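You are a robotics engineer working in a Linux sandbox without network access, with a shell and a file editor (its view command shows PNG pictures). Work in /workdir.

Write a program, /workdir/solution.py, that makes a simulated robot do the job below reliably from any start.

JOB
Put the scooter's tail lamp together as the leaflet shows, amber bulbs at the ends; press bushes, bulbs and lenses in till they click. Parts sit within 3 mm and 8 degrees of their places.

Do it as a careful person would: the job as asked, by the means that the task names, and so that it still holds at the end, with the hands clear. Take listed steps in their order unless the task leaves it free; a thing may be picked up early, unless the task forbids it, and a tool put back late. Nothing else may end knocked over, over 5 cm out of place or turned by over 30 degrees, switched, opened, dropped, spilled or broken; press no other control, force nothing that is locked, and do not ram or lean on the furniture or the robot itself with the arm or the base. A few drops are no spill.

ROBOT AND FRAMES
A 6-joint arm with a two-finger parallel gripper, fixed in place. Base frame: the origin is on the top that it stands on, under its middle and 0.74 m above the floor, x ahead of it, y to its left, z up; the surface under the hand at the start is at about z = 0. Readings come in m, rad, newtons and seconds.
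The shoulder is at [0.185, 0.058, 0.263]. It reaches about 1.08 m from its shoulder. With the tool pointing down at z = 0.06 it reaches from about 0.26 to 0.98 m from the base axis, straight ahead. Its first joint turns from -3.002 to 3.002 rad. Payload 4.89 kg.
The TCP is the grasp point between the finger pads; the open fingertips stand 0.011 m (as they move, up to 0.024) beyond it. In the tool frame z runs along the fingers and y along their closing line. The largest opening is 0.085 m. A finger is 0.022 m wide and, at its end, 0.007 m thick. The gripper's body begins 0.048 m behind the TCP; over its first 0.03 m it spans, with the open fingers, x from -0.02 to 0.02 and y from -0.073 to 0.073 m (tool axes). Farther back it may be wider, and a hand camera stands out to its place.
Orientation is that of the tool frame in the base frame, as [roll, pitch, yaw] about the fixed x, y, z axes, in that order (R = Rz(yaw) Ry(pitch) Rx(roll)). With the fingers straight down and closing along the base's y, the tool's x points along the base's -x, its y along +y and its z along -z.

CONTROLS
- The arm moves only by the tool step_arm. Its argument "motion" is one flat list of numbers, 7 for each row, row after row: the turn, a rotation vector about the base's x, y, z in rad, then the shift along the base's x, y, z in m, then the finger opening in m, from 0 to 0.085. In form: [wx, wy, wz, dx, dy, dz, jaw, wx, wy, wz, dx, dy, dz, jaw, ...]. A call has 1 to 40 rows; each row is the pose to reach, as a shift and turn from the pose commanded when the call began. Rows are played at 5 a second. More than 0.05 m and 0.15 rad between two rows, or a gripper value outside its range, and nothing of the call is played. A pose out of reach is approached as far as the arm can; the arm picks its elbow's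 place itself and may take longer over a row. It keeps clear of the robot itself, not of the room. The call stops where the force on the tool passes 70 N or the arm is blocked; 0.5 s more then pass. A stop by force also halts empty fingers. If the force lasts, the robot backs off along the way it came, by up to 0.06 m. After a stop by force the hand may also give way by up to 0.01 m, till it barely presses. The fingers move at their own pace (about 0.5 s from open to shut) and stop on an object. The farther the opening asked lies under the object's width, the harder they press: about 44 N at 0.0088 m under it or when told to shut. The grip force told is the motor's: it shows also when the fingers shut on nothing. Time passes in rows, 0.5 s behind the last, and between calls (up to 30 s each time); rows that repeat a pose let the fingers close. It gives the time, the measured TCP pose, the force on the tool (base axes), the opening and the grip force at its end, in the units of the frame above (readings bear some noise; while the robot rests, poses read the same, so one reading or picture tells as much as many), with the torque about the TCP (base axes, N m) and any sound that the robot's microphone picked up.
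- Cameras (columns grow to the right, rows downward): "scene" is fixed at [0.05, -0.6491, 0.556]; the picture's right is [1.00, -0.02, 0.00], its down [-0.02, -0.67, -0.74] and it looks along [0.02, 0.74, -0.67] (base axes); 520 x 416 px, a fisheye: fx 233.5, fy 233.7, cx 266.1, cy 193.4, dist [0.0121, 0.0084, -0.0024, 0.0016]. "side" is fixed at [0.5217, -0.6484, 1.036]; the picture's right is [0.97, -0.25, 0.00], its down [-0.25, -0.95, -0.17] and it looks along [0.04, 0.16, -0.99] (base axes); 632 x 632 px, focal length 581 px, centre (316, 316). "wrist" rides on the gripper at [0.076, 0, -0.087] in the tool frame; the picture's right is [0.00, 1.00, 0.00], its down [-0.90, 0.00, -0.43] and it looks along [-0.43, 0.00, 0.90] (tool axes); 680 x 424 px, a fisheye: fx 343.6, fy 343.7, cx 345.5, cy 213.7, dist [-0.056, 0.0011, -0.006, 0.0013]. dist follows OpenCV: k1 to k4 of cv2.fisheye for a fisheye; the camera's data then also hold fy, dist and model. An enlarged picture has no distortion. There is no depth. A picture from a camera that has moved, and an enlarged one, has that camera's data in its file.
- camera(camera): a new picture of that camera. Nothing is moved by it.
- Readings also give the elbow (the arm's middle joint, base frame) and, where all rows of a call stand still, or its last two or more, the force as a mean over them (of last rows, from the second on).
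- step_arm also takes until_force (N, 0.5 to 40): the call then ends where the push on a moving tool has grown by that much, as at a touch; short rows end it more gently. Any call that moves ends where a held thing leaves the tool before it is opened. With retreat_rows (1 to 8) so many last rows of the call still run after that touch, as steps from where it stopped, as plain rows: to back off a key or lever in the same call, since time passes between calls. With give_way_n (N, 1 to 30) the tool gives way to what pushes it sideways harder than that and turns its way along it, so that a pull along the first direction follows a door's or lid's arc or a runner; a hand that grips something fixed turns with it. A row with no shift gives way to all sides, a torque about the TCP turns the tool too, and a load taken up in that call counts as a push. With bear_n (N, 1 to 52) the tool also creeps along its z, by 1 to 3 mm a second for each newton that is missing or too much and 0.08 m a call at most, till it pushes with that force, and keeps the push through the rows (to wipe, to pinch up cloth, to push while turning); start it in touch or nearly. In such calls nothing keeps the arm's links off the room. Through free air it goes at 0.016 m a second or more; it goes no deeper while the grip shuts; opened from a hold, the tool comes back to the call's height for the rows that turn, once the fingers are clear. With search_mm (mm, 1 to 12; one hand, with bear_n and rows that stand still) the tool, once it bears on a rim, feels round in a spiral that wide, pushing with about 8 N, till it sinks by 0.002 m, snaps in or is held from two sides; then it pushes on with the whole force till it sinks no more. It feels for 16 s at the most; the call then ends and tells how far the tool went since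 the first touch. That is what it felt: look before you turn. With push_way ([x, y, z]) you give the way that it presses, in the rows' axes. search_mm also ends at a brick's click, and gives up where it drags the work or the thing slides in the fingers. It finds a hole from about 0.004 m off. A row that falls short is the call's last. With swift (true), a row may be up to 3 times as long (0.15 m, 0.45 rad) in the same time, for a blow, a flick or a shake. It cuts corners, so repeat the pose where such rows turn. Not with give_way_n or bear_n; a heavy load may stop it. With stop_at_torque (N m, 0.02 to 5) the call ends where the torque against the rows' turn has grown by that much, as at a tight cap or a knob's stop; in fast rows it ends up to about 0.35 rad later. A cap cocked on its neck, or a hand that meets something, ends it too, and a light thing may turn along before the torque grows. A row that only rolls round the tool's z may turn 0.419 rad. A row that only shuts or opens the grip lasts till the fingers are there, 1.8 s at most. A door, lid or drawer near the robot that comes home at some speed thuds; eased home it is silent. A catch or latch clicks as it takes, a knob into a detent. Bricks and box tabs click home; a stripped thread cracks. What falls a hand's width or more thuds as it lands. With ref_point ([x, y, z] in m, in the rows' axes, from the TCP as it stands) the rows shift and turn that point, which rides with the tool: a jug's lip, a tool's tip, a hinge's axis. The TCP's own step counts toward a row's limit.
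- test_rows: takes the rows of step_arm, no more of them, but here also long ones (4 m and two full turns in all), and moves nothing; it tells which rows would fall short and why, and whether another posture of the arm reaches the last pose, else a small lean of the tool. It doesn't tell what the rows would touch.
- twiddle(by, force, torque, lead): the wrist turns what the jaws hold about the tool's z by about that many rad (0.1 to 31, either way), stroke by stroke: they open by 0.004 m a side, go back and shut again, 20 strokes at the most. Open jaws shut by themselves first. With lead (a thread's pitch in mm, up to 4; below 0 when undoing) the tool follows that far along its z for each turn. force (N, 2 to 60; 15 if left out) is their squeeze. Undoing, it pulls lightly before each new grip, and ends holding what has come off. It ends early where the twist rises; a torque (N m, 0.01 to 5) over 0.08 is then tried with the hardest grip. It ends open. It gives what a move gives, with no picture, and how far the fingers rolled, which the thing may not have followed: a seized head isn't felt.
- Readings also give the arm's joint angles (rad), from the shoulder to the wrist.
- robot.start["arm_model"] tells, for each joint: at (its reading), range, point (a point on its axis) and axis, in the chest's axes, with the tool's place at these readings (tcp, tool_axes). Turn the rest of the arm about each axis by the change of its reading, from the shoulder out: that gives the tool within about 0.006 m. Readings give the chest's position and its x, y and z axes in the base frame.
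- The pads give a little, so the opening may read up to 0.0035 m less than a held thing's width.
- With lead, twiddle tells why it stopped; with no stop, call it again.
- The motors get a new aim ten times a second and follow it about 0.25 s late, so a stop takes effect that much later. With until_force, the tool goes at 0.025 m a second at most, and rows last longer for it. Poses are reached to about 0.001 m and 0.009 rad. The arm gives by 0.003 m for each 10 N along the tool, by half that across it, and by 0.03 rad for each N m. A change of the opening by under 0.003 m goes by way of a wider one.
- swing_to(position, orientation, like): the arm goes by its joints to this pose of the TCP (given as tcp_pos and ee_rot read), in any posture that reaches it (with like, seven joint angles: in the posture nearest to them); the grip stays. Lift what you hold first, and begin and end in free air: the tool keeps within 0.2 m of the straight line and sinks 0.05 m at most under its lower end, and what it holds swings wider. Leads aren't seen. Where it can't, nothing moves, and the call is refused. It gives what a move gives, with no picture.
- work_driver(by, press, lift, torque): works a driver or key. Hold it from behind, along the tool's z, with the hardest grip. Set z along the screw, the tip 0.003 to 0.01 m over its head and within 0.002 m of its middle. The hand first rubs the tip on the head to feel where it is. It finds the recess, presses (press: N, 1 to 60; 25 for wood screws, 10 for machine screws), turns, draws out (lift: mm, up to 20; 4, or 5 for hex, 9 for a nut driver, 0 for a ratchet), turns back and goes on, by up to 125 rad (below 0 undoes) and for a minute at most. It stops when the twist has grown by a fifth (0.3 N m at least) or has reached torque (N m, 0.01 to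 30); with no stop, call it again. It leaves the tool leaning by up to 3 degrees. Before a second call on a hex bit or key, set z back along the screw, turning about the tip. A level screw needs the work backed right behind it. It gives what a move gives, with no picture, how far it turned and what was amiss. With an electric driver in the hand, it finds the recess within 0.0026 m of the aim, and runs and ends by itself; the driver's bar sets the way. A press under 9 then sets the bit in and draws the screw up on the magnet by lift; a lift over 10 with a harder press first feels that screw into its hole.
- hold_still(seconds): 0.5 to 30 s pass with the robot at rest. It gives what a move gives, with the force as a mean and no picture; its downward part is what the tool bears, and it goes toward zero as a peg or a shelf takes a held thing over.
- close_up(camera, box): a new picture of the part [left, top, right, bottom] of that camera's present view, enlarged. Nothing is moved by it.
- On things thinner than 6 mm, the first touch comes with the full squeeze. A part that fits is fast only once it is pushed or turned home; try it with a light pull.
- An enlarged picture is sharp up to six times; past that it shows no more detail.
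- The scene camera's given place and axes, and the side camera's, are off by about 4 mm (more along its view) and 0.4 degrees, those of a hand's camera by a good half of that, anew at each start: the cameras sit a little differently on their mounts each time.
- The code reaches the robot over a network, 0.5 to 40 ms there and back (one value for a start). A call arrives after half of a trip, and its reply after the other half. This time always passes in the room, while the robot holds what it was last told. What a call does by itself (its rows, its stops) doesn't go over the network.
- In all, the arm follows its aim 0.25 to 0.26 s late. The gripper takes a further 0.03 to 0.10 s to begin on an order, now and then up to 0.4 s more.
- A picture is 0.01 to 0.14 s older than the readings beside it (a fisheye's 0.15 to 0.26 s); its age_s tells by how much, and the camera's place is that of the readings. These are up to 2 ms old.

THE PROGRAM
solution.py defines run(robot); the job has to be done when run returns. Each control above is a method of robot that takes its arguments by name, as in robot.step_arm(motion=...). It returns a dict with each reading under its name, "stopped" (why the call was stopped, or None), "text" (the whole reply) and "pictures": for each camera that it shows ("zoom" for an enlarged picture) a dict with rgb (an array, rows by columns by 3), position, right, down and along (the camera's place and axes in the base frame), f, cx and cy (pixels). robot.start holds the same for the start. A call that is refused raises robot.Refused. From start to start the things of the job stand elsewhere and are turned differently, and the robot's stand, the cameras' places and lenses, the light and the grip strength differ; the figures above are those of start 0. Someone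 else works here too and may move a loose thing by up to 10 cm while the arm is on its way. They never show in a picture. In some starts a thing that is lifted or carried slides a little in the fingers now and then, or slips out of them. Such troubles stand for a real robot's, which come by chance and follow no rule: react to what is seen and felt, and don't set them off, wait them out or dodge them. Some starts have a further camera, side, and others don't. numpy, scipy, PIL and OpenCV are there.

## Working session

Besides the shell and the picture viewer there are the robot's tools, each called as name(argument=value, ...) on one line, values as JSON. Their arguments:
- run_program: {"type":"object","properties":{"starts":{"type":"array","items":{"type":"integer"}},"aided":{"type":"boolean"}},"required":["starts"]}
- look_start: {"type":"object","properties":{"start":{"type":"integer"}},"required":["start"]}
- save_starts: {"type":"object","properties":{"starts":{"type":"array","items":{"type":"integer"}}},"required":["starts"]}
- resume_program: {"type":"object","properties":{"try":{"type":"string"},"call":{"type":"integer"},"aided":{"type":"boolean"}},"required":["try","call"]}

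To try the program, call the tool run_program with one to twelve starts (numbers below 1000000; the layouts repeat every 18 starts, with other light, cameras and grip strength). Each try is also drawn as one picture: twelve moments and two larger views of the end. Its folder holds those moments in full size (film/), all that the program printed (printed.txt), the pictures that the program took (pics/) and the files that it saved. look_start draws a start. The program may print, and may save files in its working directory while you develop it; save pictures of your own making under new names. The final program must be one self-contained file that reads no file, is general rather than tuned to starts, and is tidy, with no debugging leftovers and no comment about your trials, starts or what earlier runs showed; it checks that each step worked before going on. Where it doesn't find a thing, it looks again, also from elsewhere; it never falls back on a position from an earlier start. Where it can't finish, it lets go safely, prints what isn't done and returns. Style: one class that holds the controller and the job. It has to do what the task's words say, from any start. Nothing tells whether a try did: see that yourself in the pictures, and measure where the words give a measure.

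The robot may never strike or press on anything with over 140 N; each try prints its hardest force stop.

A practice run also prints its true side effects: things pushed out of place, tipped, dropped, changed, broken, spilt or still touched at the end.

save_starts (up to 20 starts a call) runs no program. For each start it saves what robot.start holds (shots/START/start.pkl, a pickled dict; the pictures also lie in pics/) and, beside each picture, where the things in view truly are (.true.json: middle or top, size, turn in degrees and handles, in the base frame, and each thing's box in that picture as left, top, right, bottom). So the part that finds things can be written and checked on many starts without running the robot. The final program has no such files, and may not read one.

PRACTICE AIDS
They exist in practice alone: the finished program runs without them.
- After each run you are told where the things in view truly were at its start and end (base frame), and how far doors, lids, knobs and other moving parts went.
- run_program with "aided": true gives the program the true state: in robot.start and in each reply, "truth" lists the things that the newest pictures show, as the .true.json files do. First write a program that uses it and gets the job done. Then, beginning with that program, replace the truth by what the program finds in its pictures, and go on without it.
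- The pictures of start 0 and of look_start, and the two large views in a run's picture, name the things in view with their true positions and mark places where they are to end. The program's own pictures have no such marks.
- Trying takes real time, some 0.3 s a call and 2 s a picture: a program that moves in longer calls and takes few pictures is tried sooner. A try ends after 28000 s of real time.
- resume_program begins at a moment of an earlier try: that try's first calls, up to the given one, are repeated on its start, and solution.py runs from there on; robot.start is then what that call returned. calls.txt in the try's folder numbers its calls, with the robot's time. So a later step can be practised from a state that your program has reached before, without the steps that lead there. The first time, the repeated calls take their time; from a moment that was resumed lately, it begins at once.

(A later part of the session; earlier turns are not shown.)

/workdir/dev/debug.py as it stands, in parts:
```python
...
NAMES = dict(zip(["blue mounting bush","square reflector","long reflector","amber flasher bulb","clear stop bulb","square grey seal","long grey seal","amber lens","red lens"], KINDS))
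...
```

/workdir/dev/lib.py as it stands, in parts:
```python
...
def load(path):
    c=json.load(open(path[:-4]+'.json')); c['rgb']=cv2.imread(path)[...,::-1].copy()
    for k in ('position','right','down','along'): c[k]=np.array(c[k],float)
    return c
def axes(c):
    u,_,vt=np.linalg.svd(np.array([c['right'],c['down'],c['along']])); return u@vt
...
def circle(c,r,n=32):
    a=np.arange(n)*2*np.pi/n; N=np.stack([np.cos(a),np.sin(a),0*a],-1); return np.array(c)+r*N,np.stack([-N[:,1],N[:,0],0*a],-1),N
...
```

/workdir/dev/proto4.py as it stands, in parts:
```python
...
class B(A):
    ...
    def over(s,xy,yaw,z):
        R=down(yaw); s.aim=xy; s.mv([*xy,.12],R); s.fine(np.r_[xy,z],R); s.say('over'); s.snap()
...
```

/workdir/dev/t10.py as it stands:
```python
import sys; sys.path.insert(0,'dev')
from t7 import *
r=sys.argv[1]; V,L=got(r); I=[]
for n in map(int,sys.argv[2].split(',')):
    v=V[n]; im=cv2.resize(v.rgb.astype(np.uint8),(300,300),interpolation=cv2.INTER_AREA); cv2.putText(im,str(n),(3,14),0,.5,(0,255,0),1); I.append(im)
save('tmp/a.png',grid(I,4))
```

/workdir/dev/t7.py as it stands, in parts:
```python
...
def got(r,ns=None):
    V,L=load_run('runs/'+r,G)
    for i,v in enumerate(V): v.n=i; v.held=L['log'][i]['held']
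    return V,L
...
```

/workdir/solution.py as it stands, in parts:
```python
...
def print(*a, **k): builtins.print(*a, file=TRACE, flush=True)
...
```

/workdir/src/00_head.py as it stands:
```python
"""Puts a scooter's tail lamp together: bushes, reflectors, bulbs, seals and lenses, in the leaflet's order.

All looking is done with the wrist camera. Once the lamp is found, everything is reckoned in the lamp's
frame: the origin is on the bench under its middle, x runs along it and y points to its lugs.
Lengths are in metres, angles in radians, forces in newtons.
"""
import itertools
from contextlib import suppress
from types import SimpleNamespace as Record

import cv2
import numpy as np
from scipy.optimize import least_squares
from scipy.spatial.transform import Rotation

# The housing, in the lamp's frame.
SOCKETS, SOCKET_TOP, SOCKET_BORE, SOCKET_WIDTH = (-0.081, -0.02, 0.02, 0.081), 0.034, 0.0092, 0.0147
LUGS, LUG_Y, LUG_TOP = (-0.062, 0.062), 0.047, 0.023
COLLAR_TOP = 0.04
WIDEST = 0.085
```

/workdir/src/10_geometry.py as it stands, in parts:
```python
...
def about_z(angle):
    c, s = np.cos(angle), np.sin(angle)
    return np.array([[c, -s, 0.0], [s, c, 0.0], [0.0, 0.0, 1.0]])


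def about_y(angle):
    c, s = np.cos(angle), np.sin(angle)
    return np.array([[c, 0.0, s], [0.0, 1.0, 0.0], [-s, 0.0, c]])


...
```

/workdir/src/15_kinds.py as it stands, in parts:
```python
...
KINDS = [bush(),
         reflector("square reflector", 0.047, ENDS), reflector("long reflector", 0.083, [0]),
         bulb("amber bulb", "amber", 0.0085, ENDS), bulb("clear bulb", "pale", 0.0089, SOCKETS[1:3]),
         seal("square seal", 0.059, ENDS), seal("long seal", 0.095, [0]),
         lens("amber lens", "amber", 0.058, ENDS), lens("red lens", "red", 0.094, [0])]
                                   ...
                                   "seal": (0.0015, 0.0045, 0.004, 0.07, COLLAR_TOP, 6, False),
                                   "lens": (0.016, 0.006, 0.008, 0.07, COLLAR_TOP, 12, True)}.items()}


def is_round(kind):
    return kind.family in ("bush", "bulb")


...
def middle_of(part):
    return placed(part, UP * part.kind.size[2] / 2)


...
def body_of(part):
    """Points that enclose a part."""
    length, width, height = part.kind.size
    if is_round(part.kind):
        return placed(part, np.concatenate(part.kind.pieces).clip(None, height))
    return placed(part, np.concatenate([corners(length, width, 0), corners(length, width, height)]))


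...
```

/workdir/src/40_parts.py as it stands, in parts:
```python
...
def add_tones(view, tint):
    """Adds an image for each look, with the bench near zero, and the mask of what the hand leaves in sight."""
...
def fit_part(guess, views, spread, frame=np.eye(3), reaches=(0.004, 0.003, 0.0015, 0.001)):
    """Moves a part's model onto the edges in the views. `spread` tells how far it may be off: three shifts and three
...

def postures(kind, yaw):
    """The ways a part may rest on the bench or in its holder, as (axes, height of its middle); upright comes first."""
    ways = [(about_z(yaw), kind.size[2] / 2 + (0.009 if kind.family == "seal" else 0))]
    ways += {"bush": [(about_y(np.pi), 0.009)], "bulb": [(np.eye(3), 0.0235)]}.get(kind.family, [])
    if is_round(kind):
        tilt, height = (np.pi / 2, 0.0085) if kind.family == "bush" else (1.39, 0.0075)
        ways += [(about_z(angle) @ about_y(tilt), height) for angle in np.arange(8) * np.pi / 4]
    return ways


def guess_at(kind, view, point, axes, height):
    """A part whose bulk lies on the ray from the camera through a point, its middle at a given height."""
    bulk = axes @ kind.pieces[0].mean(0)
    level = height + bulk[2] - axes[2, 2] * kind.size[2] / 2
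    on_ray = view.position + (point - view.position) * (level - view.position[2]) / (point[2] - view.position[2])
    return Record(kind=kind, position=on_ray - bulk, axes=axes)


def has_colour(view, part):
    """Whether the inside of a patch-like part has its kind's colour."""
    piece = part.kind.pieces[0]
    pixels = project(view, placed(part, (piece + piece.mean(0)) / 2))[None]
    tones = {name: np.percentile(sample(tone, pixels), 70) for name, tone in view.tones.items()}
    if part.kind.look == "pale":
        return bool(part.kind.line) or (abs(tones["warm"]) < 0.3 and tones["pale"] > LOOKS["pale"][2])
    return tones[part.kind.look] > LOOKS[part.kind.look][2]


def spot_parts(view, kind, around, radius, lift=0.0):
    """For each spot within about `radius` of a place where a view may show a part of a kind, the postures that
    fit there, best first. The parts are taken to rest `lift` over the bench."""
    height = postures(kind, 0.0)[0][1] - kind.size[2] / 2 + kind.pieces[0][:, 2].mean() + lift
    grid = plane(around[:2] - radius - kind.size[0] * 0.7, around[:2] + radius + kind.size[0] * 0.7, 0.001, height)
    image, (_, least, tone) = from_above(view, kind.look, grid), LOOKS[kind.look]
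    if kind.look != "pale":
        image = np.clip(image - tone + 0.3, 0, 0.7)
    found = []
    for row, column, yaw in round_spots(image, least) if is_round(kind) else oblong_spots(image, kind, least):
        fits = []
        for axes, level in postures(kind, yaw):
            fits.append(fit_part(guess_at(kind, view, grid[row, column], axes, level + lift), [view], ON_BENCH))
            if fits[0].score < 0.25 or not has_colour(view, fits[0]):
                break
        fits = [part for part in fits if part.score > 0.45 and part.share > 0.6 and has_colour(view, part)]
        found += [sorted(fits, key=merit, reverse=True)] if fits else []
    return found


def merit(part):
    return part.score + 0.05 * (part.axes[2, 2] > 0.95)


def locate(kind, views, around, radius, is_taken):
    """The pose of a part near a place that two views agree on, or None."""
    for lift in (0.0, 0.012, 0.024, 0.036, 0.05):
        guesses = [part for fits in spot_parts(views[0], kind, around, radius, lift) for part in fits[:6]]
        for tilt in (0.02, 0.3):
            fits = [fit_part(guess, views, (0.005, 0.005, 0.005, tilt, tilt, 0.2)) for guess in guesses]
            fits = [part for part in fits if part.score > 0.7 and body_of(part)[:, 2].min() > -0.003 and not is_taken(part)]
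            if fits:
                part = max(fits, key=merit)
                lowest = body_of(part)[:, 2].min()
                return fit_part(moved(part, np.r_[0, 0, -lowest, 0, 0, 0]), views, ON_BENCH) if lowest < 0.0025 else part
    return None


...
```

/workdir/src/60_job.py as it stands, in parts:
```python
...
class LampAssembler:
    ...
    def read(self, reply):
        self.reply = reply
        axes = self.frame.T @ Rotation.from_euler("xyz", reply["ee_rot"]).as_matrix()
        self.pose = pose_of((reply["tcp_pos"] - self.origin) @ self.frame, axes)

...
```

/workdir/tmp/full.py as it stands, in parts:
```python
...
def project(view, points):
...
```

```bash
cd /workdir; cat dev/data.py dev/t3.py | head -90; head -70 runs/020_start10/trace.txt | cut -c1-170; echo; head -40 runs/020_start17/trace.txt | cut -c1-170; ls runs/020_start10 | head -30
```

```text
import sys,glob,pickle,json; sys.path.insert(0,'dev')
from lib import save,grid
import numpy as np,cv2
def source(*names):
    g={}
    exec(compile(''.join(open(f'src/{n}').read() for n in names),'src','exec'),g); return g
def load_run(path,G,recal=None):
    """views in the lamp frame, with tag and truth"""
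    L=pickle.load(open(path+'/log.pkl','rb'))
    F=sorted((f for f in glob.glob(path+'/pics/*.png') if '/000_' not in f),key=lambda f:int(f.split('/')[-1].split('_')[0]))
    if 'tint' in L: F=[path+'/pics/000_wrist.png']+F
    middle,yaw,err=recal or (L['middle'],L['yaw'],L['error']); R=G['about_z'](yaw); V=[]
    for f,e in zip(F,L['log']):
        p=e['picture']; u,_,vt=np.linalg.svd(np.array([p['right'],p['down'],p['along']]))
        v=G['Record'](rgb=cv2.imread(f)[...,::-1].astype(np.float32),position=(p['position']-middle)@R,axes=u@vt@R,f=np.array([p['f'],p.get('fy',p['f'])]),centre=np.array([p['cx'],p['cy']]),dist=p.get('dist'))
        v=G['remounted'](v,err); v.tag=e['tag']; v.file=f
        v.tcp=(np.array(e['tcp'])-middle)@R; v.tool=R.T@G['Rotation'].from_euler('xyz',e['rot']).as_matrix(); v.opening=e['jaw']
        v.truth=[dict(t,p=(np.array(t['centre'])-middle)@R,a=np.radians(t.get('yaw',0))-yaw) for t in e['truth'] or []]
        V.append(v)
    return V,L
import sys,time; sys.path.insert(0,'dev')
from data import *
G=source('00_head.py','10_geometry.py','15_kinds.py','20_camera.py','30_lamp.py','40_parts.py'); globals().update(G)
np.set_printoptions(precision=2,suppress=True,linewidth=200)
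NAMES=dict(zip(["blue mounting bush","square reflector","long reflector","amber flasher bulb","clear stop bulb","square grey seal","long grey seal","amber lens","red lens"],KINDS))
def draw(v,part,size=320,span=None):
    c=project(v,middle_of(part)); m=match_edges(v,part,.001); half=span or max(part.kind.size)*m.scale*.8
    k=size/(2*half); M=np.array([[k,0,size/2-k*(c[0]-.5)],[0,k,size/2-k*(c[1]-.5)]])
    im=cv2.warpAffine(v.rgb*(.7+.3*v.sight[...,None]),M,(size,size),flags=cv2.INTER_CUBIC).clip(0,255).astype(np.uint8)
    for u,w in zip(project(v,placed(part,m.points)),m.weights):
        p=(u-c)*k+size/2; cv2.circle(im,(int(p[0]*8),int(p[1]*8)),8,(0,255,0) if w>.5 else (255,0,255),-1,cv2.LINE_AA,3)
    cv2.putText(im,'%.2f'%getattr(part,'score',0),(3,14),0,.5,(255,255,0),1)
    return im
def prepared(r):
    V,L=load_run(r,G); tint=bench_tint([v for v in V if v.tag=='scan'][-1],np.zeros(3))
    for v in V: add_tones(v,tint)
    return V,L
if __name__=='__main__':
  E={}; I={}
  for r in sorted(glob.glob('runs/01[3-5]_*')):
    V,L=prepared(r); ee=[]
    for v in V:
        if not v.tag.startswith('near'): continue
        k=NAMES[v.tag[5:]]; ts=[t for t in v.truth if t['name']==v.tag[5:] and t['tilt']<5]
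        if not ts: continue
        t=min(ts,key=lambda t:np.linalg.norm(project(v,t['p'])-340))
        if np.linalg.norm(project(v,t['p'])-340)>150: continue
        z={'seal':.009}.get(k.family,0.007 if t['p'][2]>.02 else 0)-L['middle'][2]
        g=Record(kind=k,position=np.r_[t['p'][:2]+np.random.randn(2)*.0015,z],axes=about_z(t['a']+np.random.randn()*.04))
        p=fit_part(g,[v],[.01,.01,1e-5,1e-4,1e-4,.2 if not is_round(k) else 1e-4])
        q=fit_part(p,[v],[.01,.01,.01,1e-4,1e-4,.2 if not is_round(k) else 1e-4],reaches=(.001,.001))
        m=match_edges(v,p,.001); gp=edge_gaps(m,p)
        d=p.position-t['p']; h=unit(v.axes[2]*[1,1,0]) if v.axes[2,2]>-.97 else np.zeros(3)
        E.setdefault(k.name,[]).append([d[0]*1e3,d[1]*1e3,d@h*1e3,0 if is_round(k) else np.degrees(wrap(np.arctan2(p.axes[1,0],p.axes[0,0])-t['a'])),p.score,np.median(gp),(q.position[2]-z)*1e3])
        I.setdefault(k.family,[]).append((v.axes[2,2],draw(v,p))); ee.append(d[:2]*1e3)
    print(r,np.mean(ee,0),np.std(ee,0))
  for k in E: print('%-18s'%k,np.mean(E[k],0),np.std(E[k],0),np.min(E[k],0)[4].round(2))
  A=[]
  for k in I: s=[i for _,i in sorted(I[k],key=lambda a:-a[0])]; A+=s[:3]+s[-1:]
  save('tmp/a.png',grid(A[:18],6))
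LAMP [ 0.6842 -0.3334 -0.    ] -45.1 [-1.4 -3.  -5.7 -0.7 -0.1  2.5] 0.5 6
FOUND [('amber bulb', 0.51), ('amber bulb', 0.63), ('clear bulb', 0.5)] 19
== blue bush -0.062 92.9
   (call 75)
   examined [29, 30] [  36.9 -164.8   16.9] z [ 0. -0. -1.] [0.84 0.87]  err [-0.4 -0.3  7.9] tilt 0
  drag [ 0.037 -0.165  0.062  5.236  0.     0.   ] [-0.013 -0.032  0.   ]
   examined [31, 32] [329.2 -59.4   9. ] z [-0. -0.  1.] [0.84 0.86]  err [ 0.8 -0.   0. ] tilt 0
  grasp [ 0.319 -0.059  0.032  0.     0.5    0.   ] 0.03 0.0055
   pregrasp [33] [329.  -59.4   9. ] z [-0. -0.  1.] [0.89] moved [-0.2 -0.   0. ] err [ 0.5 -0.   0. ] tilt 0
  grip [ 0.4 -1.  -0.2] 0.0175 17.6 held [ 2.2  1.  25.1]
   inhand 34 | 0.81 [-0.4 -0.1 -0. ] [ 0. -0. -0.] | 0.93 [-1.6 -0.1  1.7] [ 0.  -4.1 -0. ] err [ 0.6 -0.4 -0.7] tilt 1
  set down at [ 0.131 -0.139  0.032 -0.     0.497  0.   ]
  touched [1.6 0.3 0.1] [-0.1, 0.5, 1.0]
   examined [35, 36] [ 141.5 -138.9    9. ] z [-0.  0.  1.] [0.97 0.99]  err [-0.5 -0.   0. ] tilt 0
  grasp [ 0.141 -0.139  0.034  0.785  0.     0.   ] 0.03 0.0097
   pregrasp [37] [ 141.5 -138.8    9. ] z [-0.  0.  1.] [0.98] moved [0.1 0.1 0. ] err [-0.4  0.1  0. ] tilt 0
  grip [ 0.2 -0.7 -0.4] 0.0179 18.0 held [-0.4  0.6 24.7]
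   inhand 38 | 0.87 [-0.7  0.1  0. ] [ 0. -0. -0.] | 0.98 [-1.2  0.2  0.5] [ 0.  -4.1 -0. ] err [ 0.2  0.1 -0.5] tilt 2
  search 2 from [ 0.   0.2 10.9] to [ 0.  -0.5  0. ] 1 [0.1, 0.0, -0.3] 0.0179 stopped in row 8: it sank and 
== blue bush 0.062 165.0
   (call 135)
   examined NONE [39, 40]
   examined NONE [42, 43]
   examined NONE [45, 46]
   examined NONE [61, 62]
   examined NONE [63, 64]
   examined NONE [65, 66]
   examined NONE [82, 83]
Stopped: no blue bush was found. Not in place: blue bush, square reflector, square reflector, long reflector, amber bulb, amber bulb, clear bulb, clear bulb, square seal,
CPU 101 s, 112 moves, 87 pictures

LAMP [ 0.7549 -0.3333 -0.0007] -44.94 [-1.6 -0.7  4.9  1.6  0.7  2.3] 0.49 6
FOUND [('amber lens', 0.77)] 16
== blue bush -0.062 122.9
   (call 115)
   examined [55, 56] [ 282.2 -108.1    9. ] z [ 0. -0.  1.] [0.95 0.83]  err [-0.4  0.8 -0.7] tilt 0
  grasp [ 0.273 -0.113  0.032  0.524  0.5    0.   ] 0.03 0.0056
   pregrasp [57] [ 282.3 -108.2    9. ] z [ 0. -0.  1.] [0.86] moved [ 0.1 -0.1 -0. ] err [-0.3  0.7 -0.7] tilt 0
  grip [ 0.3 -0.3  0.8] 0.0176 14.4 held [ 2.4  0.3 26.1]
   inhand 58 | 0.74 [-0.9  0.1 -0. ] [-0. -0.  0.] | 0.88 [-2.1  0.3  1.8] [ 0. -3. -0.] err [-0.4 -0.3 -1.5] tilt 0
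  set down at [-0.11  -0.159  0.033  0.     0.5   -0.   ]
  touched [ 0.5 -0.2  0.4] [0.6, 0.8, -0.7]
   examined [59, 60] [ -99.6 -159.3    9. ] z [-0.  0.  1.] [0.95 0.93]  err [-0.3  0.1 -0.7] tilt 0
  grasp [-0.1   -0.159  0.034  0.     0.     0.   ] 0.03 0.0097
   pregrasp [61] [ -99.4 -159.4    9. ] z [-0.  0.  1.] [0.99] moved [ 0.3 -0.   0. ] err [-0.1  0.1 -0.7] tilt 0
  grip [-0.4  0.6 -0.5] 0.0176 14.2 held [-0.4 -0.5 24.6]
   inhand 62 | 0.75 [-0.7 -0.1 -0. ] [-0. -0. -0.] | 0.83 [-0.7 -0.2 -0.1] [-0.  -3.3 -0. ] err [ 0.3  0.8 -0.6] tilt 0
  search 2 from [ 0.3 -0.8 11.1] to [ 0.4 -0.2  0. ] 1 [0.8, 0.8, 1.3] 0.0176 stopped in row 8: it sank and 
== blue bush 0.062 183.1
   (call 166)
   examined [63, 64] [ 83.2 108.9   8.7] z [ 0. -0. -1.] [0.95 0.62]  err [-0.9  0.5 -1. ] tilt 180
  drag [0.083 0.109 0.054 4.974 0.    0.   ] [-0.008  0.018  0.   ]
   examined [65, 66] [ 76.8 124.3   8.7] z [ 0. -0. -1.] [0.93 0.71]  err [-0.3  0.3 -1. ] tilt 180
  drag [0.077 0.124 0.054 4.974 0.    0.   ] [-0.008 -0.018  0.   ]
   examined [67, 68] [ 70.8 107.2   8.7] z [ 0. -0. -1.] [0.95 0.76]  err [-0.6  0.3 -1. ] tilt 180
  drag [0.071 0.107 0.054 4.974 0.    0.   ] [0.014 0.014 0.   ]
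   examined [69, 70] [ 80.2 117.6  11.6] z [-0. -0. -1.] [0.96 0.73]  err [-0.4  1.4  1.9] tilt 180
  drag [0.08  0.118 0.057 4.974 0.    0.   ] [-0.014 -0.014  0.   ]
   examined [71, 72] [ 67.2 104.1   8.7] z [-0. -0. -1.] [0.94 0.56]  err [-0.7  0.7 -1. ] tilt 180
  drag [0.067 0.104 0.054 4.974 0.    0.   ] [0.014 0.014 0.   ]
   examined [73, 74] [ 77.4 114.9   8.7] z [-0. -0. -1.] [0.92 0.78]  err [-0.3  0.2 -1. ] tilt 180
  drag [0.077 0.115 0.054 4.712 0.    0.   ] [0.018 0.008 0.   ]
   examined [75, 76] [ 92.  121.1   8.7] z [ 0. -0. -1.] [0.93 0.72]  err [-0.6 -0.  -1. ] tilt 180
  drag [0.092 0.121 0.054 4.974 0.    0.   ] [-0.018 -0.008  0.   ]
   examined [77, 78] [ 74.5 114.8   8.7] z [ 0. -0. -1.] [0.96 0.54]  err [-1.2  0.8 -1. ] tilt 180
  drag [0.074 0.115 0.054 4.974 0.    0.   ] [0.018 0.008 0.   ]
   examined [79, 80] [ 90.9 121.3   8.7] z [-0. -0. -1.] [0.95 0.94]  err [-0.3  0.3 -1. ] tilt 180
  drag [0.091 0.121 0.054 4.712 0.    0.   ] [-0.018 -0.008  0.   ]
   examined [81, 82] [ 74.4 114.9   8.7] z [ 0. -0. -1.] [0.95 0.66]  err [-0.5  0.1 -1. ] tilt 180
  drag [0.074 0.115 0.054 4.974 0.    0.   ] [0.018 0.008 0.   ]
   examined [83, 84] [ 88.2 120.9   8.7] z [ 0. -0. -1.] [0.93 0.67]  err [-0.9  0.5 -1. ] tilt 180
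calls.txt
film
film.png
log.pkl
pics
printed.txt
solution.py
state_135.pkl.gz
state_75.pkl.gz
trace.txt
```

```bash
cd /workdir; cat runs/020_start10/printed.txt | head -40; ls shots; tail -60 runs/020_start12/trace.txt | cut -c1-170
```

```text
0
1
10
11
12
13
14
15
16
17
2
3
4
5
6
7
8
9
   (call 474)
   examined [95, 96] [221.8  -4.6  13.8] z [0.   0.01 1.  ] [0.9  0.77]  err [-0.1 -0.5 -0.7] tilt 0
  grasp [ 0.222 -0.005  0.03   5.693  0.     0.   ] 0.071 0.0103
   pregrasp [97] [221.7  -4.5  13.8] z [0.   0.01 1.  ] [0.83] moved [-0.1  0.1 -0. ] err [-0.3 -0.5 -0.7] tilt 0
  grip [-1.2  0.  -0.2] 0.0578 24.5 held [-1.   0.7 15.9]
   inhand 98 | 0.64 [ 0.7 -0.1  0. ] [ 0.  0. -0.] | 0.90 [ 0.6 -0.3  0.3] [ 0.   2.6 -0. ] err [1.  0.6 0.2] tilt 1
  search 2 from [0.5 0.2 6.6] to [ 0.5 -0.1  0.1] 7 [0.5, 0.3, 1.8] 0.0578 stopped in row 8: it sank and 
== amber lens 0.081 526.0
   (call 502)
   examined [99, 100] [ 201.9 -104.    13.8] z [-0.01  0.01  1.  ] [0.92 0.91]  err [-0.   0.4 -0.7] tilt 0
  grasp [ 0.202 -0.104  0.03   5.599  0.     0.   ] 0.071 0.0103
   pregrasp [101] [ 202.3 -104.1   13.8] z [-0.01  0.01  1.  ] [0.92] moved [ 0.4 -0.1 -0. ] err [ 0.3  0.3 -0.7] tilt 0
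  grip [0.5 0.3 0.2] 0.058 23.8 held [ 0.1 -0.5 16.3]
   inhand 102 | 0.68 [-0.3 -0.   0. ] [-0.  0. -0.] | 0.87 [-1.  -0.1  0.4] [-0.   1.8  0. ] err [-0.4 -0.6  0. ] tilt 1
  search 2 from [-0.  -0.1  6.6] to [ 0.5 -0.3 -0.1] 8 [0.4, 0.0, 1.6] 0.058 stopped in row 7: it sank and 
== red lens 0 554.3
   (call 530)
   examined [103, 104] [303.  135.9  13.6] z [-0.  0.  1.] [0.74 0.65]  err [ 0.2  0.1 -0.9] tilt 0
  drag [0.291 0.136 0.066 0.    0.5   0.   ] [-0.013 -0.032  0.   ]
   examined [105, 106] [294.9 112.5  13.6] z [ 0. -0.  1.] [0.87 0.79]  err [ 0.6 -0.7 -0.9] tilt 0
  drag [0.29  0.11  0.065 0.524 0.25  0.   ] [-0.013 -0.032  0.   ]
   examined [107, 108] [285.2  86.9  13.8] z [-0.  0.  1.] [0.87 0.87]  err [ 0.1 -0.1 -0.7] tilt 0
  grasp [ 0.282  0.076  0.025  4.539 -0.9    0.1  ] 0.071 0.0011
red lens: there is no clear way; trying again
   examined [109, 110] [284.8  87.2  13.6] z [ 0. -0.  1.] [0.88 0.75]  err [-0.3  0.1 -0.9] tilt 0
  grasp [ 0.282  0.077  0.025  4.54  -0.9    0.1  ] 0.071 0.0014
red lens: there is no clear way; trying again
   examined [111, 112] [284.7  86.8  13.6] z [-0.  0.  1.] [0.86 0.81]  err [-0.4 -0.2 -0.9] tilt 0
  grasp [ 0.282  0.08   0.024  4.54  -0.9    0.1  ] 0.071 0.0006
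red lens: there is no clear way; trying again
   examined [113, 114] [284.5  87.2  13.8] z [ 0. -0.  1.] [0.73 0.76]  err [-0.6  0.1 -0.7] tilt 0
  grasp [ 0.282  0.08   0.024  4.542 -0.9    0.1  ] 0.071 0.0006
red lens: there is no clear way; trying again
   examined [115, 116] [284.9  87.1  13.6] z [0. 0. 1.] [0.89 0.86]  err [-0.2  0.1 -0.9] tilt 0
  grasp [ 0.282  0.076  0.025  4.539 -0.9    0.1  ] 0.071 0.0014
red lens: there is no clear way; trying again
   examined NONE [117, 118]
   examined [120, 121] [284.9  87.   13.6] z [ 0. -0.  1.] [0.9  0.86]  err [-0.2 -0.  -0.9] tilt 0
  grasp [ 0.282  0.076  0.025  4.541 -0.9    0.1  ] 0.071 0.0013
red lens: there is no clear way; trying again
   examined [122, 123] [284.9  86.9  13.8] z [ 0.01 -0.    1.  ] [0.85 0.83]  err [-0.1 -0.1 -0.7] tilt 0
  grasp [ 0.282  0.076  0.025  4.541 -0.9    0.1  ] 0.071 0.0013
red lens: there is no clear way; trying again
   examined [124, 125] [284.8  87.2  13.7] z [-0.  0.  1.] [0.89 0.71]  err [-0.3  0.1 -0.8] tilt 0
  grasp [ 0.282  0.077  0.025  4.54  -0.9    0.1  ] 0.071 0.0015
red lens: there is no clear way; trying again
   examined [126, 127] [284.8  87.1  14.1] z [ 0.01 -0.01  1.  ] [0.75 0.43]  err [-0.3  0.1 -0.4] tilt 0
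  grasp [ 0.282  0.076  0.025  4.543 -0.9    0.1  ] 0.071 0.0012
red lens: there is no clear way; trying again
   examined [128, 129] [285.2  87.1  13.7] z [-0.01  0.    1.  ] [0.86 0.91]  err [ 0.1  0.1 -0.8] tilt 0
  grasp [ 0.282  0.076  0.025  4.538 -0.9    0.1  ] 0.071 0.0013
red lens: there is no clear way; trying again
   examined [130, 131] [284.9  87.   14. ] z [ 0.01 -0.01  1.  ] [0.8  0.65]  err [-0.2  0.  -0.5] tilt 0
  grasp [ 0.282  0.076  0.025  4.541 -0.9    0.1  ] 0.071 0.0013
red lens: there is no clear way; trying again
   examined [132, 133] [285.   87.1  13.6] z [ 0. -0.  1.] [0.89 0.83]  err [-0.1  0.1 -0.9] tilt 0
  grasp [ 0.282  0.076  0.025  4.54  -0.9    0.1  ] 0.071 0.0013
red lens: there is no clear way; trying again
Stopped: the red lens could not be put in. Not in place: red lens
CPU 61 s, 383 moves, 134 pictures
```

```bash
cd /workdir; python3 - <<'E'
import json,glob
for s in range(18):
    seen={}
    for f in glob.glob(f'shots/{s}/**/*.true.json',recursive=True):
        d=json.load(open(f))
        d=d if isinstance(d,list) else d.get('things',d)
        for t in d:
            if t.get('tilt',0)>5 and ('bush' in t['name'] or 'bulb' in t['name'] or 'seal' in t['name'] or 'lens' in t['name'] or 'refl' in t['name']): seen[(t['name'],tuple(t['centre']))]=t['tilt']
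    print(s,seen)
E
python3 dev/t10.py 020_start10 29,30,39,40; cp tmp/a.png tmp/b.png; python3 dev/t10.py 020_start17 63,64,65,66;  python3 - <<'E'
import cv2,numpy as np
a=cv2.imread('/workdir/tmp/b.png');b=cv2.imread('/workdir/tmp/a.png');cv2.imwrite('/workdir/tmp/a.png',np.vstack([a,b]))
E
```

```text
0 {}
1 {}
2 {}
3 {}
4 {}
5 {('blue mounting bush', (0.855, -0.427, 0.009)): 90}
6 {}
7 {}
8 {}
9 {}
10 {}
11 {}
12 {}
13 {}
14 {}
15 {}
16 {}
17 {('blue mounting bush', (0.891, -0.316, 0.009)): 180}
```

View /workdir/tmp/a.png

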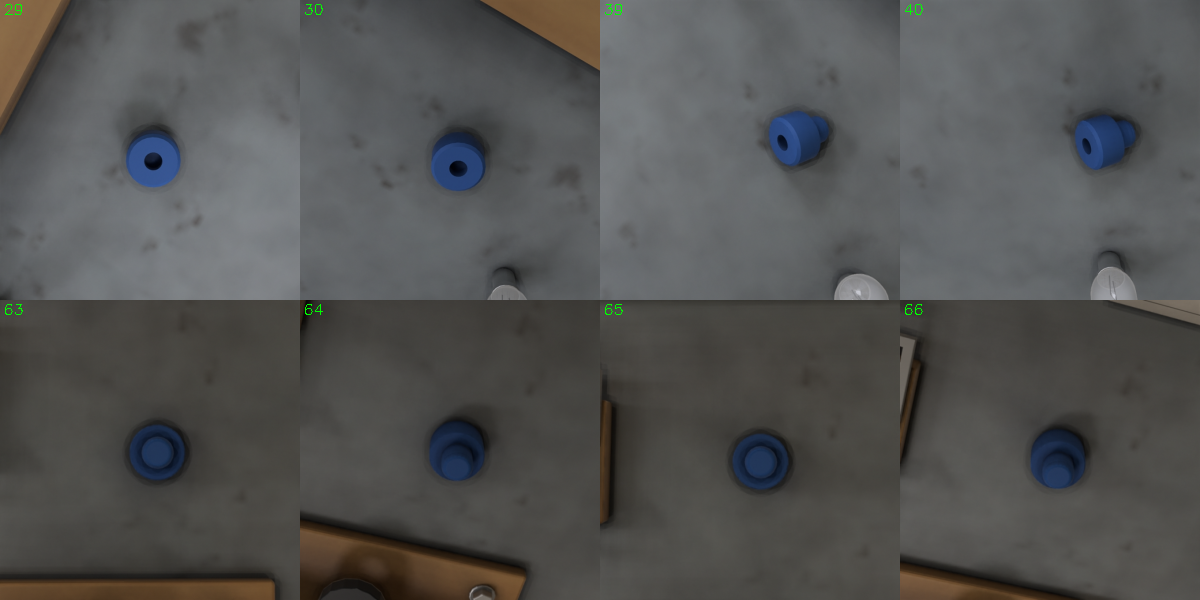

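```bash
cd /workdir; cat dev/t9.py; python3 dev/t10.py 020_start12 103,104,107,108; python3 - <<'E'
import sys; sys.path.insert(0,'dev')
from t7 import *
V,L=got('020_start12')
H=L['heights'].astype(np.float32)
im=cv2.applyColorMap((np.clip(H/0.08,0,1)*255).astype(np.uint8),cv2.COLORMAP_VIRIDIS)
for v in V[103:104]+V[107:108]:
  for t in v.truth:
    print(t['name'],t['p'].round(3),t.get('size'),np.degrees(t['a']).round())
    cv2.circle(im,tuple(np.int32((t['p'][:2]+.66)/.002)),2,(0,0,255),-1)
im=cv2.resize(im[::-1][130:530,230:630],(600,600),interpolation=0)
a=cv2.imread('tmp/a.png'); a=np.vstack([a[:,:600],a[:,600:]]); cv2.imwrite('tmp/a.png',np.hstack([a,im]))
V,L=got('020_start10')
print([ (t['name'],t['p'].round(4),t['tilt']) for t in V[39].truth if 'bush' in t['name']])
E
```

```text
import sys; sys.path.insert(0,'dev')
from data import *
G=source('00_head.py','10_geometry.py','15_kinds.py','20_camera.py','30_lamp.py','40_parts.py','50_bench.py'); globals().update(G)
I=[]
for r in ['016_start%d'%s for s in (5,12,10,7,6)]+['015_start19']:
    V,L=load_run('runs/'+r,G); signs=sum(bench_signs(add_tones(v,L['tint'])).astype(np.uint16) for v in V[1:26])
    b=chart(signs,[]); im=cv2.applyColorMap((np.minimum(b.heights,.3)**.5*460).astype(np.uint8),cv2.COLORMAP_VIRIDIS)[...,::-1].copy()
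    im[~b.in_front]=im[~b.in_front]//2+[100,0,0]; I.append(cv2.resize(im[::-1],(330,330)))
save('tmp/a.png',grid(I,3))
square reflector [ 0.08 -0.    0.03] [0.047, 0.047, 0.024] -90.0
square grey seal [ 0.08 -0.    0.04] [0.059, 0.059, 0.003] -0.0
long reflector [ 0.   -0.    0.03] [0.083, 0.047, 0.024] 180.0
long grey seal [ 0.   -0.    0.04] [0.095, 0.059, 0.003] -0.0
square reflector [-0.08  0.    0.03] [0.047, 0.047, 0.024] 180.0
square grey seal [-0.08  0.    0.04] [0.059, 0.059, 0.003] -0.0
amber lens [-0.08  0.    0.05] [0.058, 0.058, 0.027] 180.0
amber flasher bulb [-0.08  0.    0.04] [0.017, 0.017, 0.033] 13.0
red lens [0.3  0.14 0.01] [0.094, 0.058, 0.027] 78.0
clear stop bulb [-0.02  0.    0.04] [0.017, 0.017, 0.033] 73.0
clear stop bulb [ 0.02 -0.    0.04] [0.017, 0.017, 0.033] 223.0
amber lens [ 0.08 -0.    0.05] [0.058, 0.058, 0.027] -0.0
amber flasher bulb [ 0.08 -0.    0.04] [0.017, 0.017, 0.033] 1.0
blue mounting bush [0.06 0.05 0.02] [0.017, 0.017, 0.018] 210.0
blue mounting bush [-0.06  0.05  0.02] [0.017, 0.017, 0.018] 15.0
bush holder [0.2  0.11 0.01] [0.084, 0.03, 0.014] -0.0
square reflector [ 0.08 -0.    0.03] [0.047, 0.047, 0.024] -90.0
square grey seal [ 0.08 -0.    0.04] [0.059, 0.059, 0.003] -0.0
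long reflector [ 0.   -0.    0.03] [0.083, 0.047, 0.024] 180.0
long grey seal [ 0.   -0.    0.04] [0.095, 0.059, 0.003] -0.0
square reflector [-0.08  0.    0.03] [0.047, 0.047, 0.024] 180.0
square grey seal [-0.08  0.    0.04] [0.059, 0.059, 0.003] -0.0
amber lens [-0.08  0.    0.05] [0.058, 0.058, 0.027] 180.0
amber flasher bulb [-0.08  0.    0.04] [0.017, 0.017, 0.033] 13.0
red lens [0.28 0.09 0.01] [0.094, 0.058, 0.027] 80.0
clear stop bulb [-0.02  0.    0.04] [0.017, 0.017, 0.033] 73.0
clear stop bulb [ 0.02 -0.    0.04] [0.017, 0.017, 0.033] 223.0
amber lens [ 0.08 -0.    0.05] [0.058, 0.058, 0.027] -0.0
amber flasher bulb [ 0.08 -0.    0.04] [0.017, 0.017, 0.033] 1.0
blue mounting bush [0.06 0.05 0.02] [0.017, 0.017, 0.018] 210.0
blue mounting bush [-0.06  0.05  0.02] [0.017, 0.017, 0.018] 15.0
bush holder [0.2  0.11 0.01] [0.084, 0.03, 0.014] -0.0
[('blue mounting bush', array([-0.06,  0.05,  0.02]), 0), ('blue mounting bush', array([ 0.03, -0.18,  0.01]), 62)]
```

View /workdir/tmp/a.png

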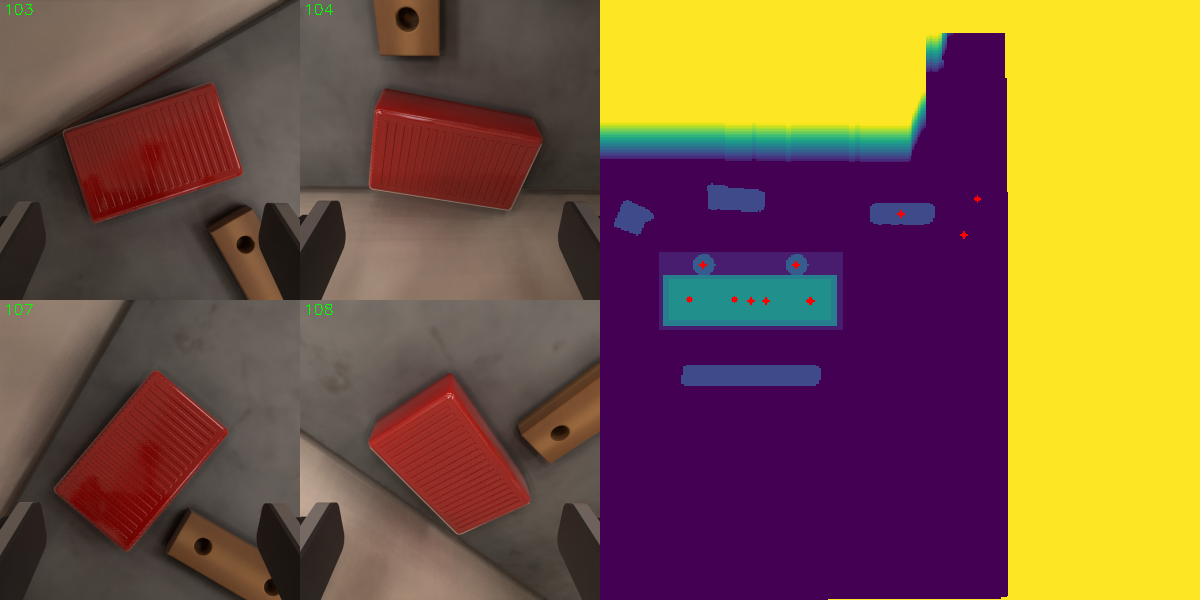

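```bash
cd /workdir; python3 - <<'E'
import re
p='src/40_parts.py'; s=open(p).read()
old=s[s.index('def postures(kind, yaw):'):s.index('def has_colour')]
new='''def postures(kind, yaw):
    """The ways a part may rest on the bench or in its holder, as (axes, height of its lowest point); upright comes first."""
    ways = [(about_z(yaw), 0.009 if kind.family == "seal" else 0.0)]
    ways += {"bush": [(about_y(np.pi), 0.0)], "bulb": [(np.eye(3), 0.007)]}.get(kind.family, [])
    return ways + [(about_z(angle) @ about_y(tilt), 0.0) for tilt in LYING.get(kind.family, ()) for angle in np.arange(8) * np.pi / 4]


def guess_at(kind, view, point, axes, height):
    """A part whose bulk lies on the ray from the camera through a point, its lowest point at a given height."""
    bulk = axes @ kind.pieces[0].mean(0)
    level = height + bulk[2] - body_of(Record(kind=kind, position=np.zeros(3), axes=axes))[:, 2].min()
    on_ray = view.position + (point - view.position) * (level - view.position[2]) / (point[2] - view.position[2])
    return Record(kind=kind, position=on_ray - bulk, axes=axes)


'''
s=s.replace(old,new)
s=s.replace("height = postures(kind, 0.0)[0][1] - kind.size[2] / 2 + kind.pieces[0][:, 2].mean() + lift","height = postures(kind, 0.0)[0][1] + kind.pieces[0][:, 2].mean() + lift")
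old=s[s.index("            fits = [fit_part(guess, views, (0.005"):s.index("                lowest = body_of(part)[:, 2].min()")]
new='''            fits = [(fit_part(guess, views, (0.005, 0.005, 0.005, tilt, tilt, 0.2)), middle_of(guess)[2]) for guess in guesses]
            fits = [(merit(part) - 20 * abs(middle_of(part)[2] - height), part) for part, height in fits
                    if part.score > 0.7 and body_of(part)[:, 2].min() > -0.003 and not is_taken(part)]
            if fits:
                part = max(fits, key=lambda fit: fit[0])[1]
'''
s=s.replace(old,new)
open(p,'w').write(s)
p='src/15_kinds.py'; s=open(p).read()
s=s.replace('''def is_round(kind):''','''# How far from upright a round part lies once it has fallen over.
LYING = {"bush": (np.pi / 2, 1.08), "bulb": (1.39,)}


def is_round(kind):''',1).replace('.items()}\n\n\n# How far','.items()}\n\n# How far')
open(p,'w').write(s)
E
cat > dev/t11.py <<'E'
import sys,re; sys.path.insert(0,'dev')
from t7 import *
# re-run locate on every "examined" pair of some runs
fam=sys.argv[1].split(','); bad=0; n=0
for r in sys.argv[2:]:
    V,L=got(r); kind=None
    for line in open(f'runs/{r}/trace.txt'):
        if line.startswith('== '): kind=[k for k in KINDS if line[3:].startswith(k.name)][0]
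        m=re.match(r'\s+examined (NONE )?\[(\d+), (\d+)\]',line)
        if not m or kind.family not in fam: continue
        views=[add_tones(V[int(i)],L['tint']) for i in m.groups()[1:]]
        ts=[t for t in views[0].truth if NAMES.get(t['name']) is kind]
        if not ts: continue
        t=min(ts,key=lambda t:np.linalg.norm(project(views[0],t['p'])-views[0].rgb.shape[0]/2))
        if np.linalg.norm(project(views[0],t['p'])-views[0].rgb.shape[0]/2)>150: continue
        part=locate(kind,views,t['p']+[.003,-.002,0],.025,lambda p:False); n+=1
        if part is None: print(r,m.groups(),kind.name,'NONE',t['tilt']); continue
        err=(middle_of(part)-t['p'])*1e3; tilt=np.degrees(np.arccos(part.axes[2,2].clip(-1,1)))
        if abs(err).max()>1.8 or abs(tilt-t['tilt'])>6 or 5<t['tilt']<175: print(r,m.groups(),kind.name,err,tilt.round(),t['tilt'],np.round(part.scores,2))
print(n,'pairs')
E
time python3 dev/t11.py bush,bulb,seal,lens,reflector 020_start10 020_start17 016_start5 020_start6 020_start11 020_start16 020_start12
```

```text
020_start10 ('NONE ', '39', '40') blue bush [0.33 0.1  0.59] 62.0 62 [0.86 0.85]
020_start10 ('NONE ', '42', '43') blue bush [ 0.36 -0.32  0.59] 62.0 62 [0.86 0.87]
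020_start10 ('NONE ', '45', '46') blue bush [ 0.39 -0.35  0.59] 62.0 62 [0.87 0.87]
020_start17 (None, '69', '70') blue bush [-0.38  1.41  1.89] 180.0 180 [0.96 0.73]
016_start5 (None, '33', '34') blue bush [-0.08 -0.24 -0.39] 90.0 90 [0.78 0.76]
016_start5 (None, '37', '38') blue bush [-0.48 -0.95 -0.43] 90.0 90 [0.79 0.85]
020_start12 (None, '59', '60') amber bulb [-0.43 -1.37 -0.38] 6.0 0 [0.71 0.74]
020_start12 ('NONE ', '117', '118') red lens NONE 0
129 pairs
real	0m27.753s
user	0m25.763s
sys	0m1.864s
```

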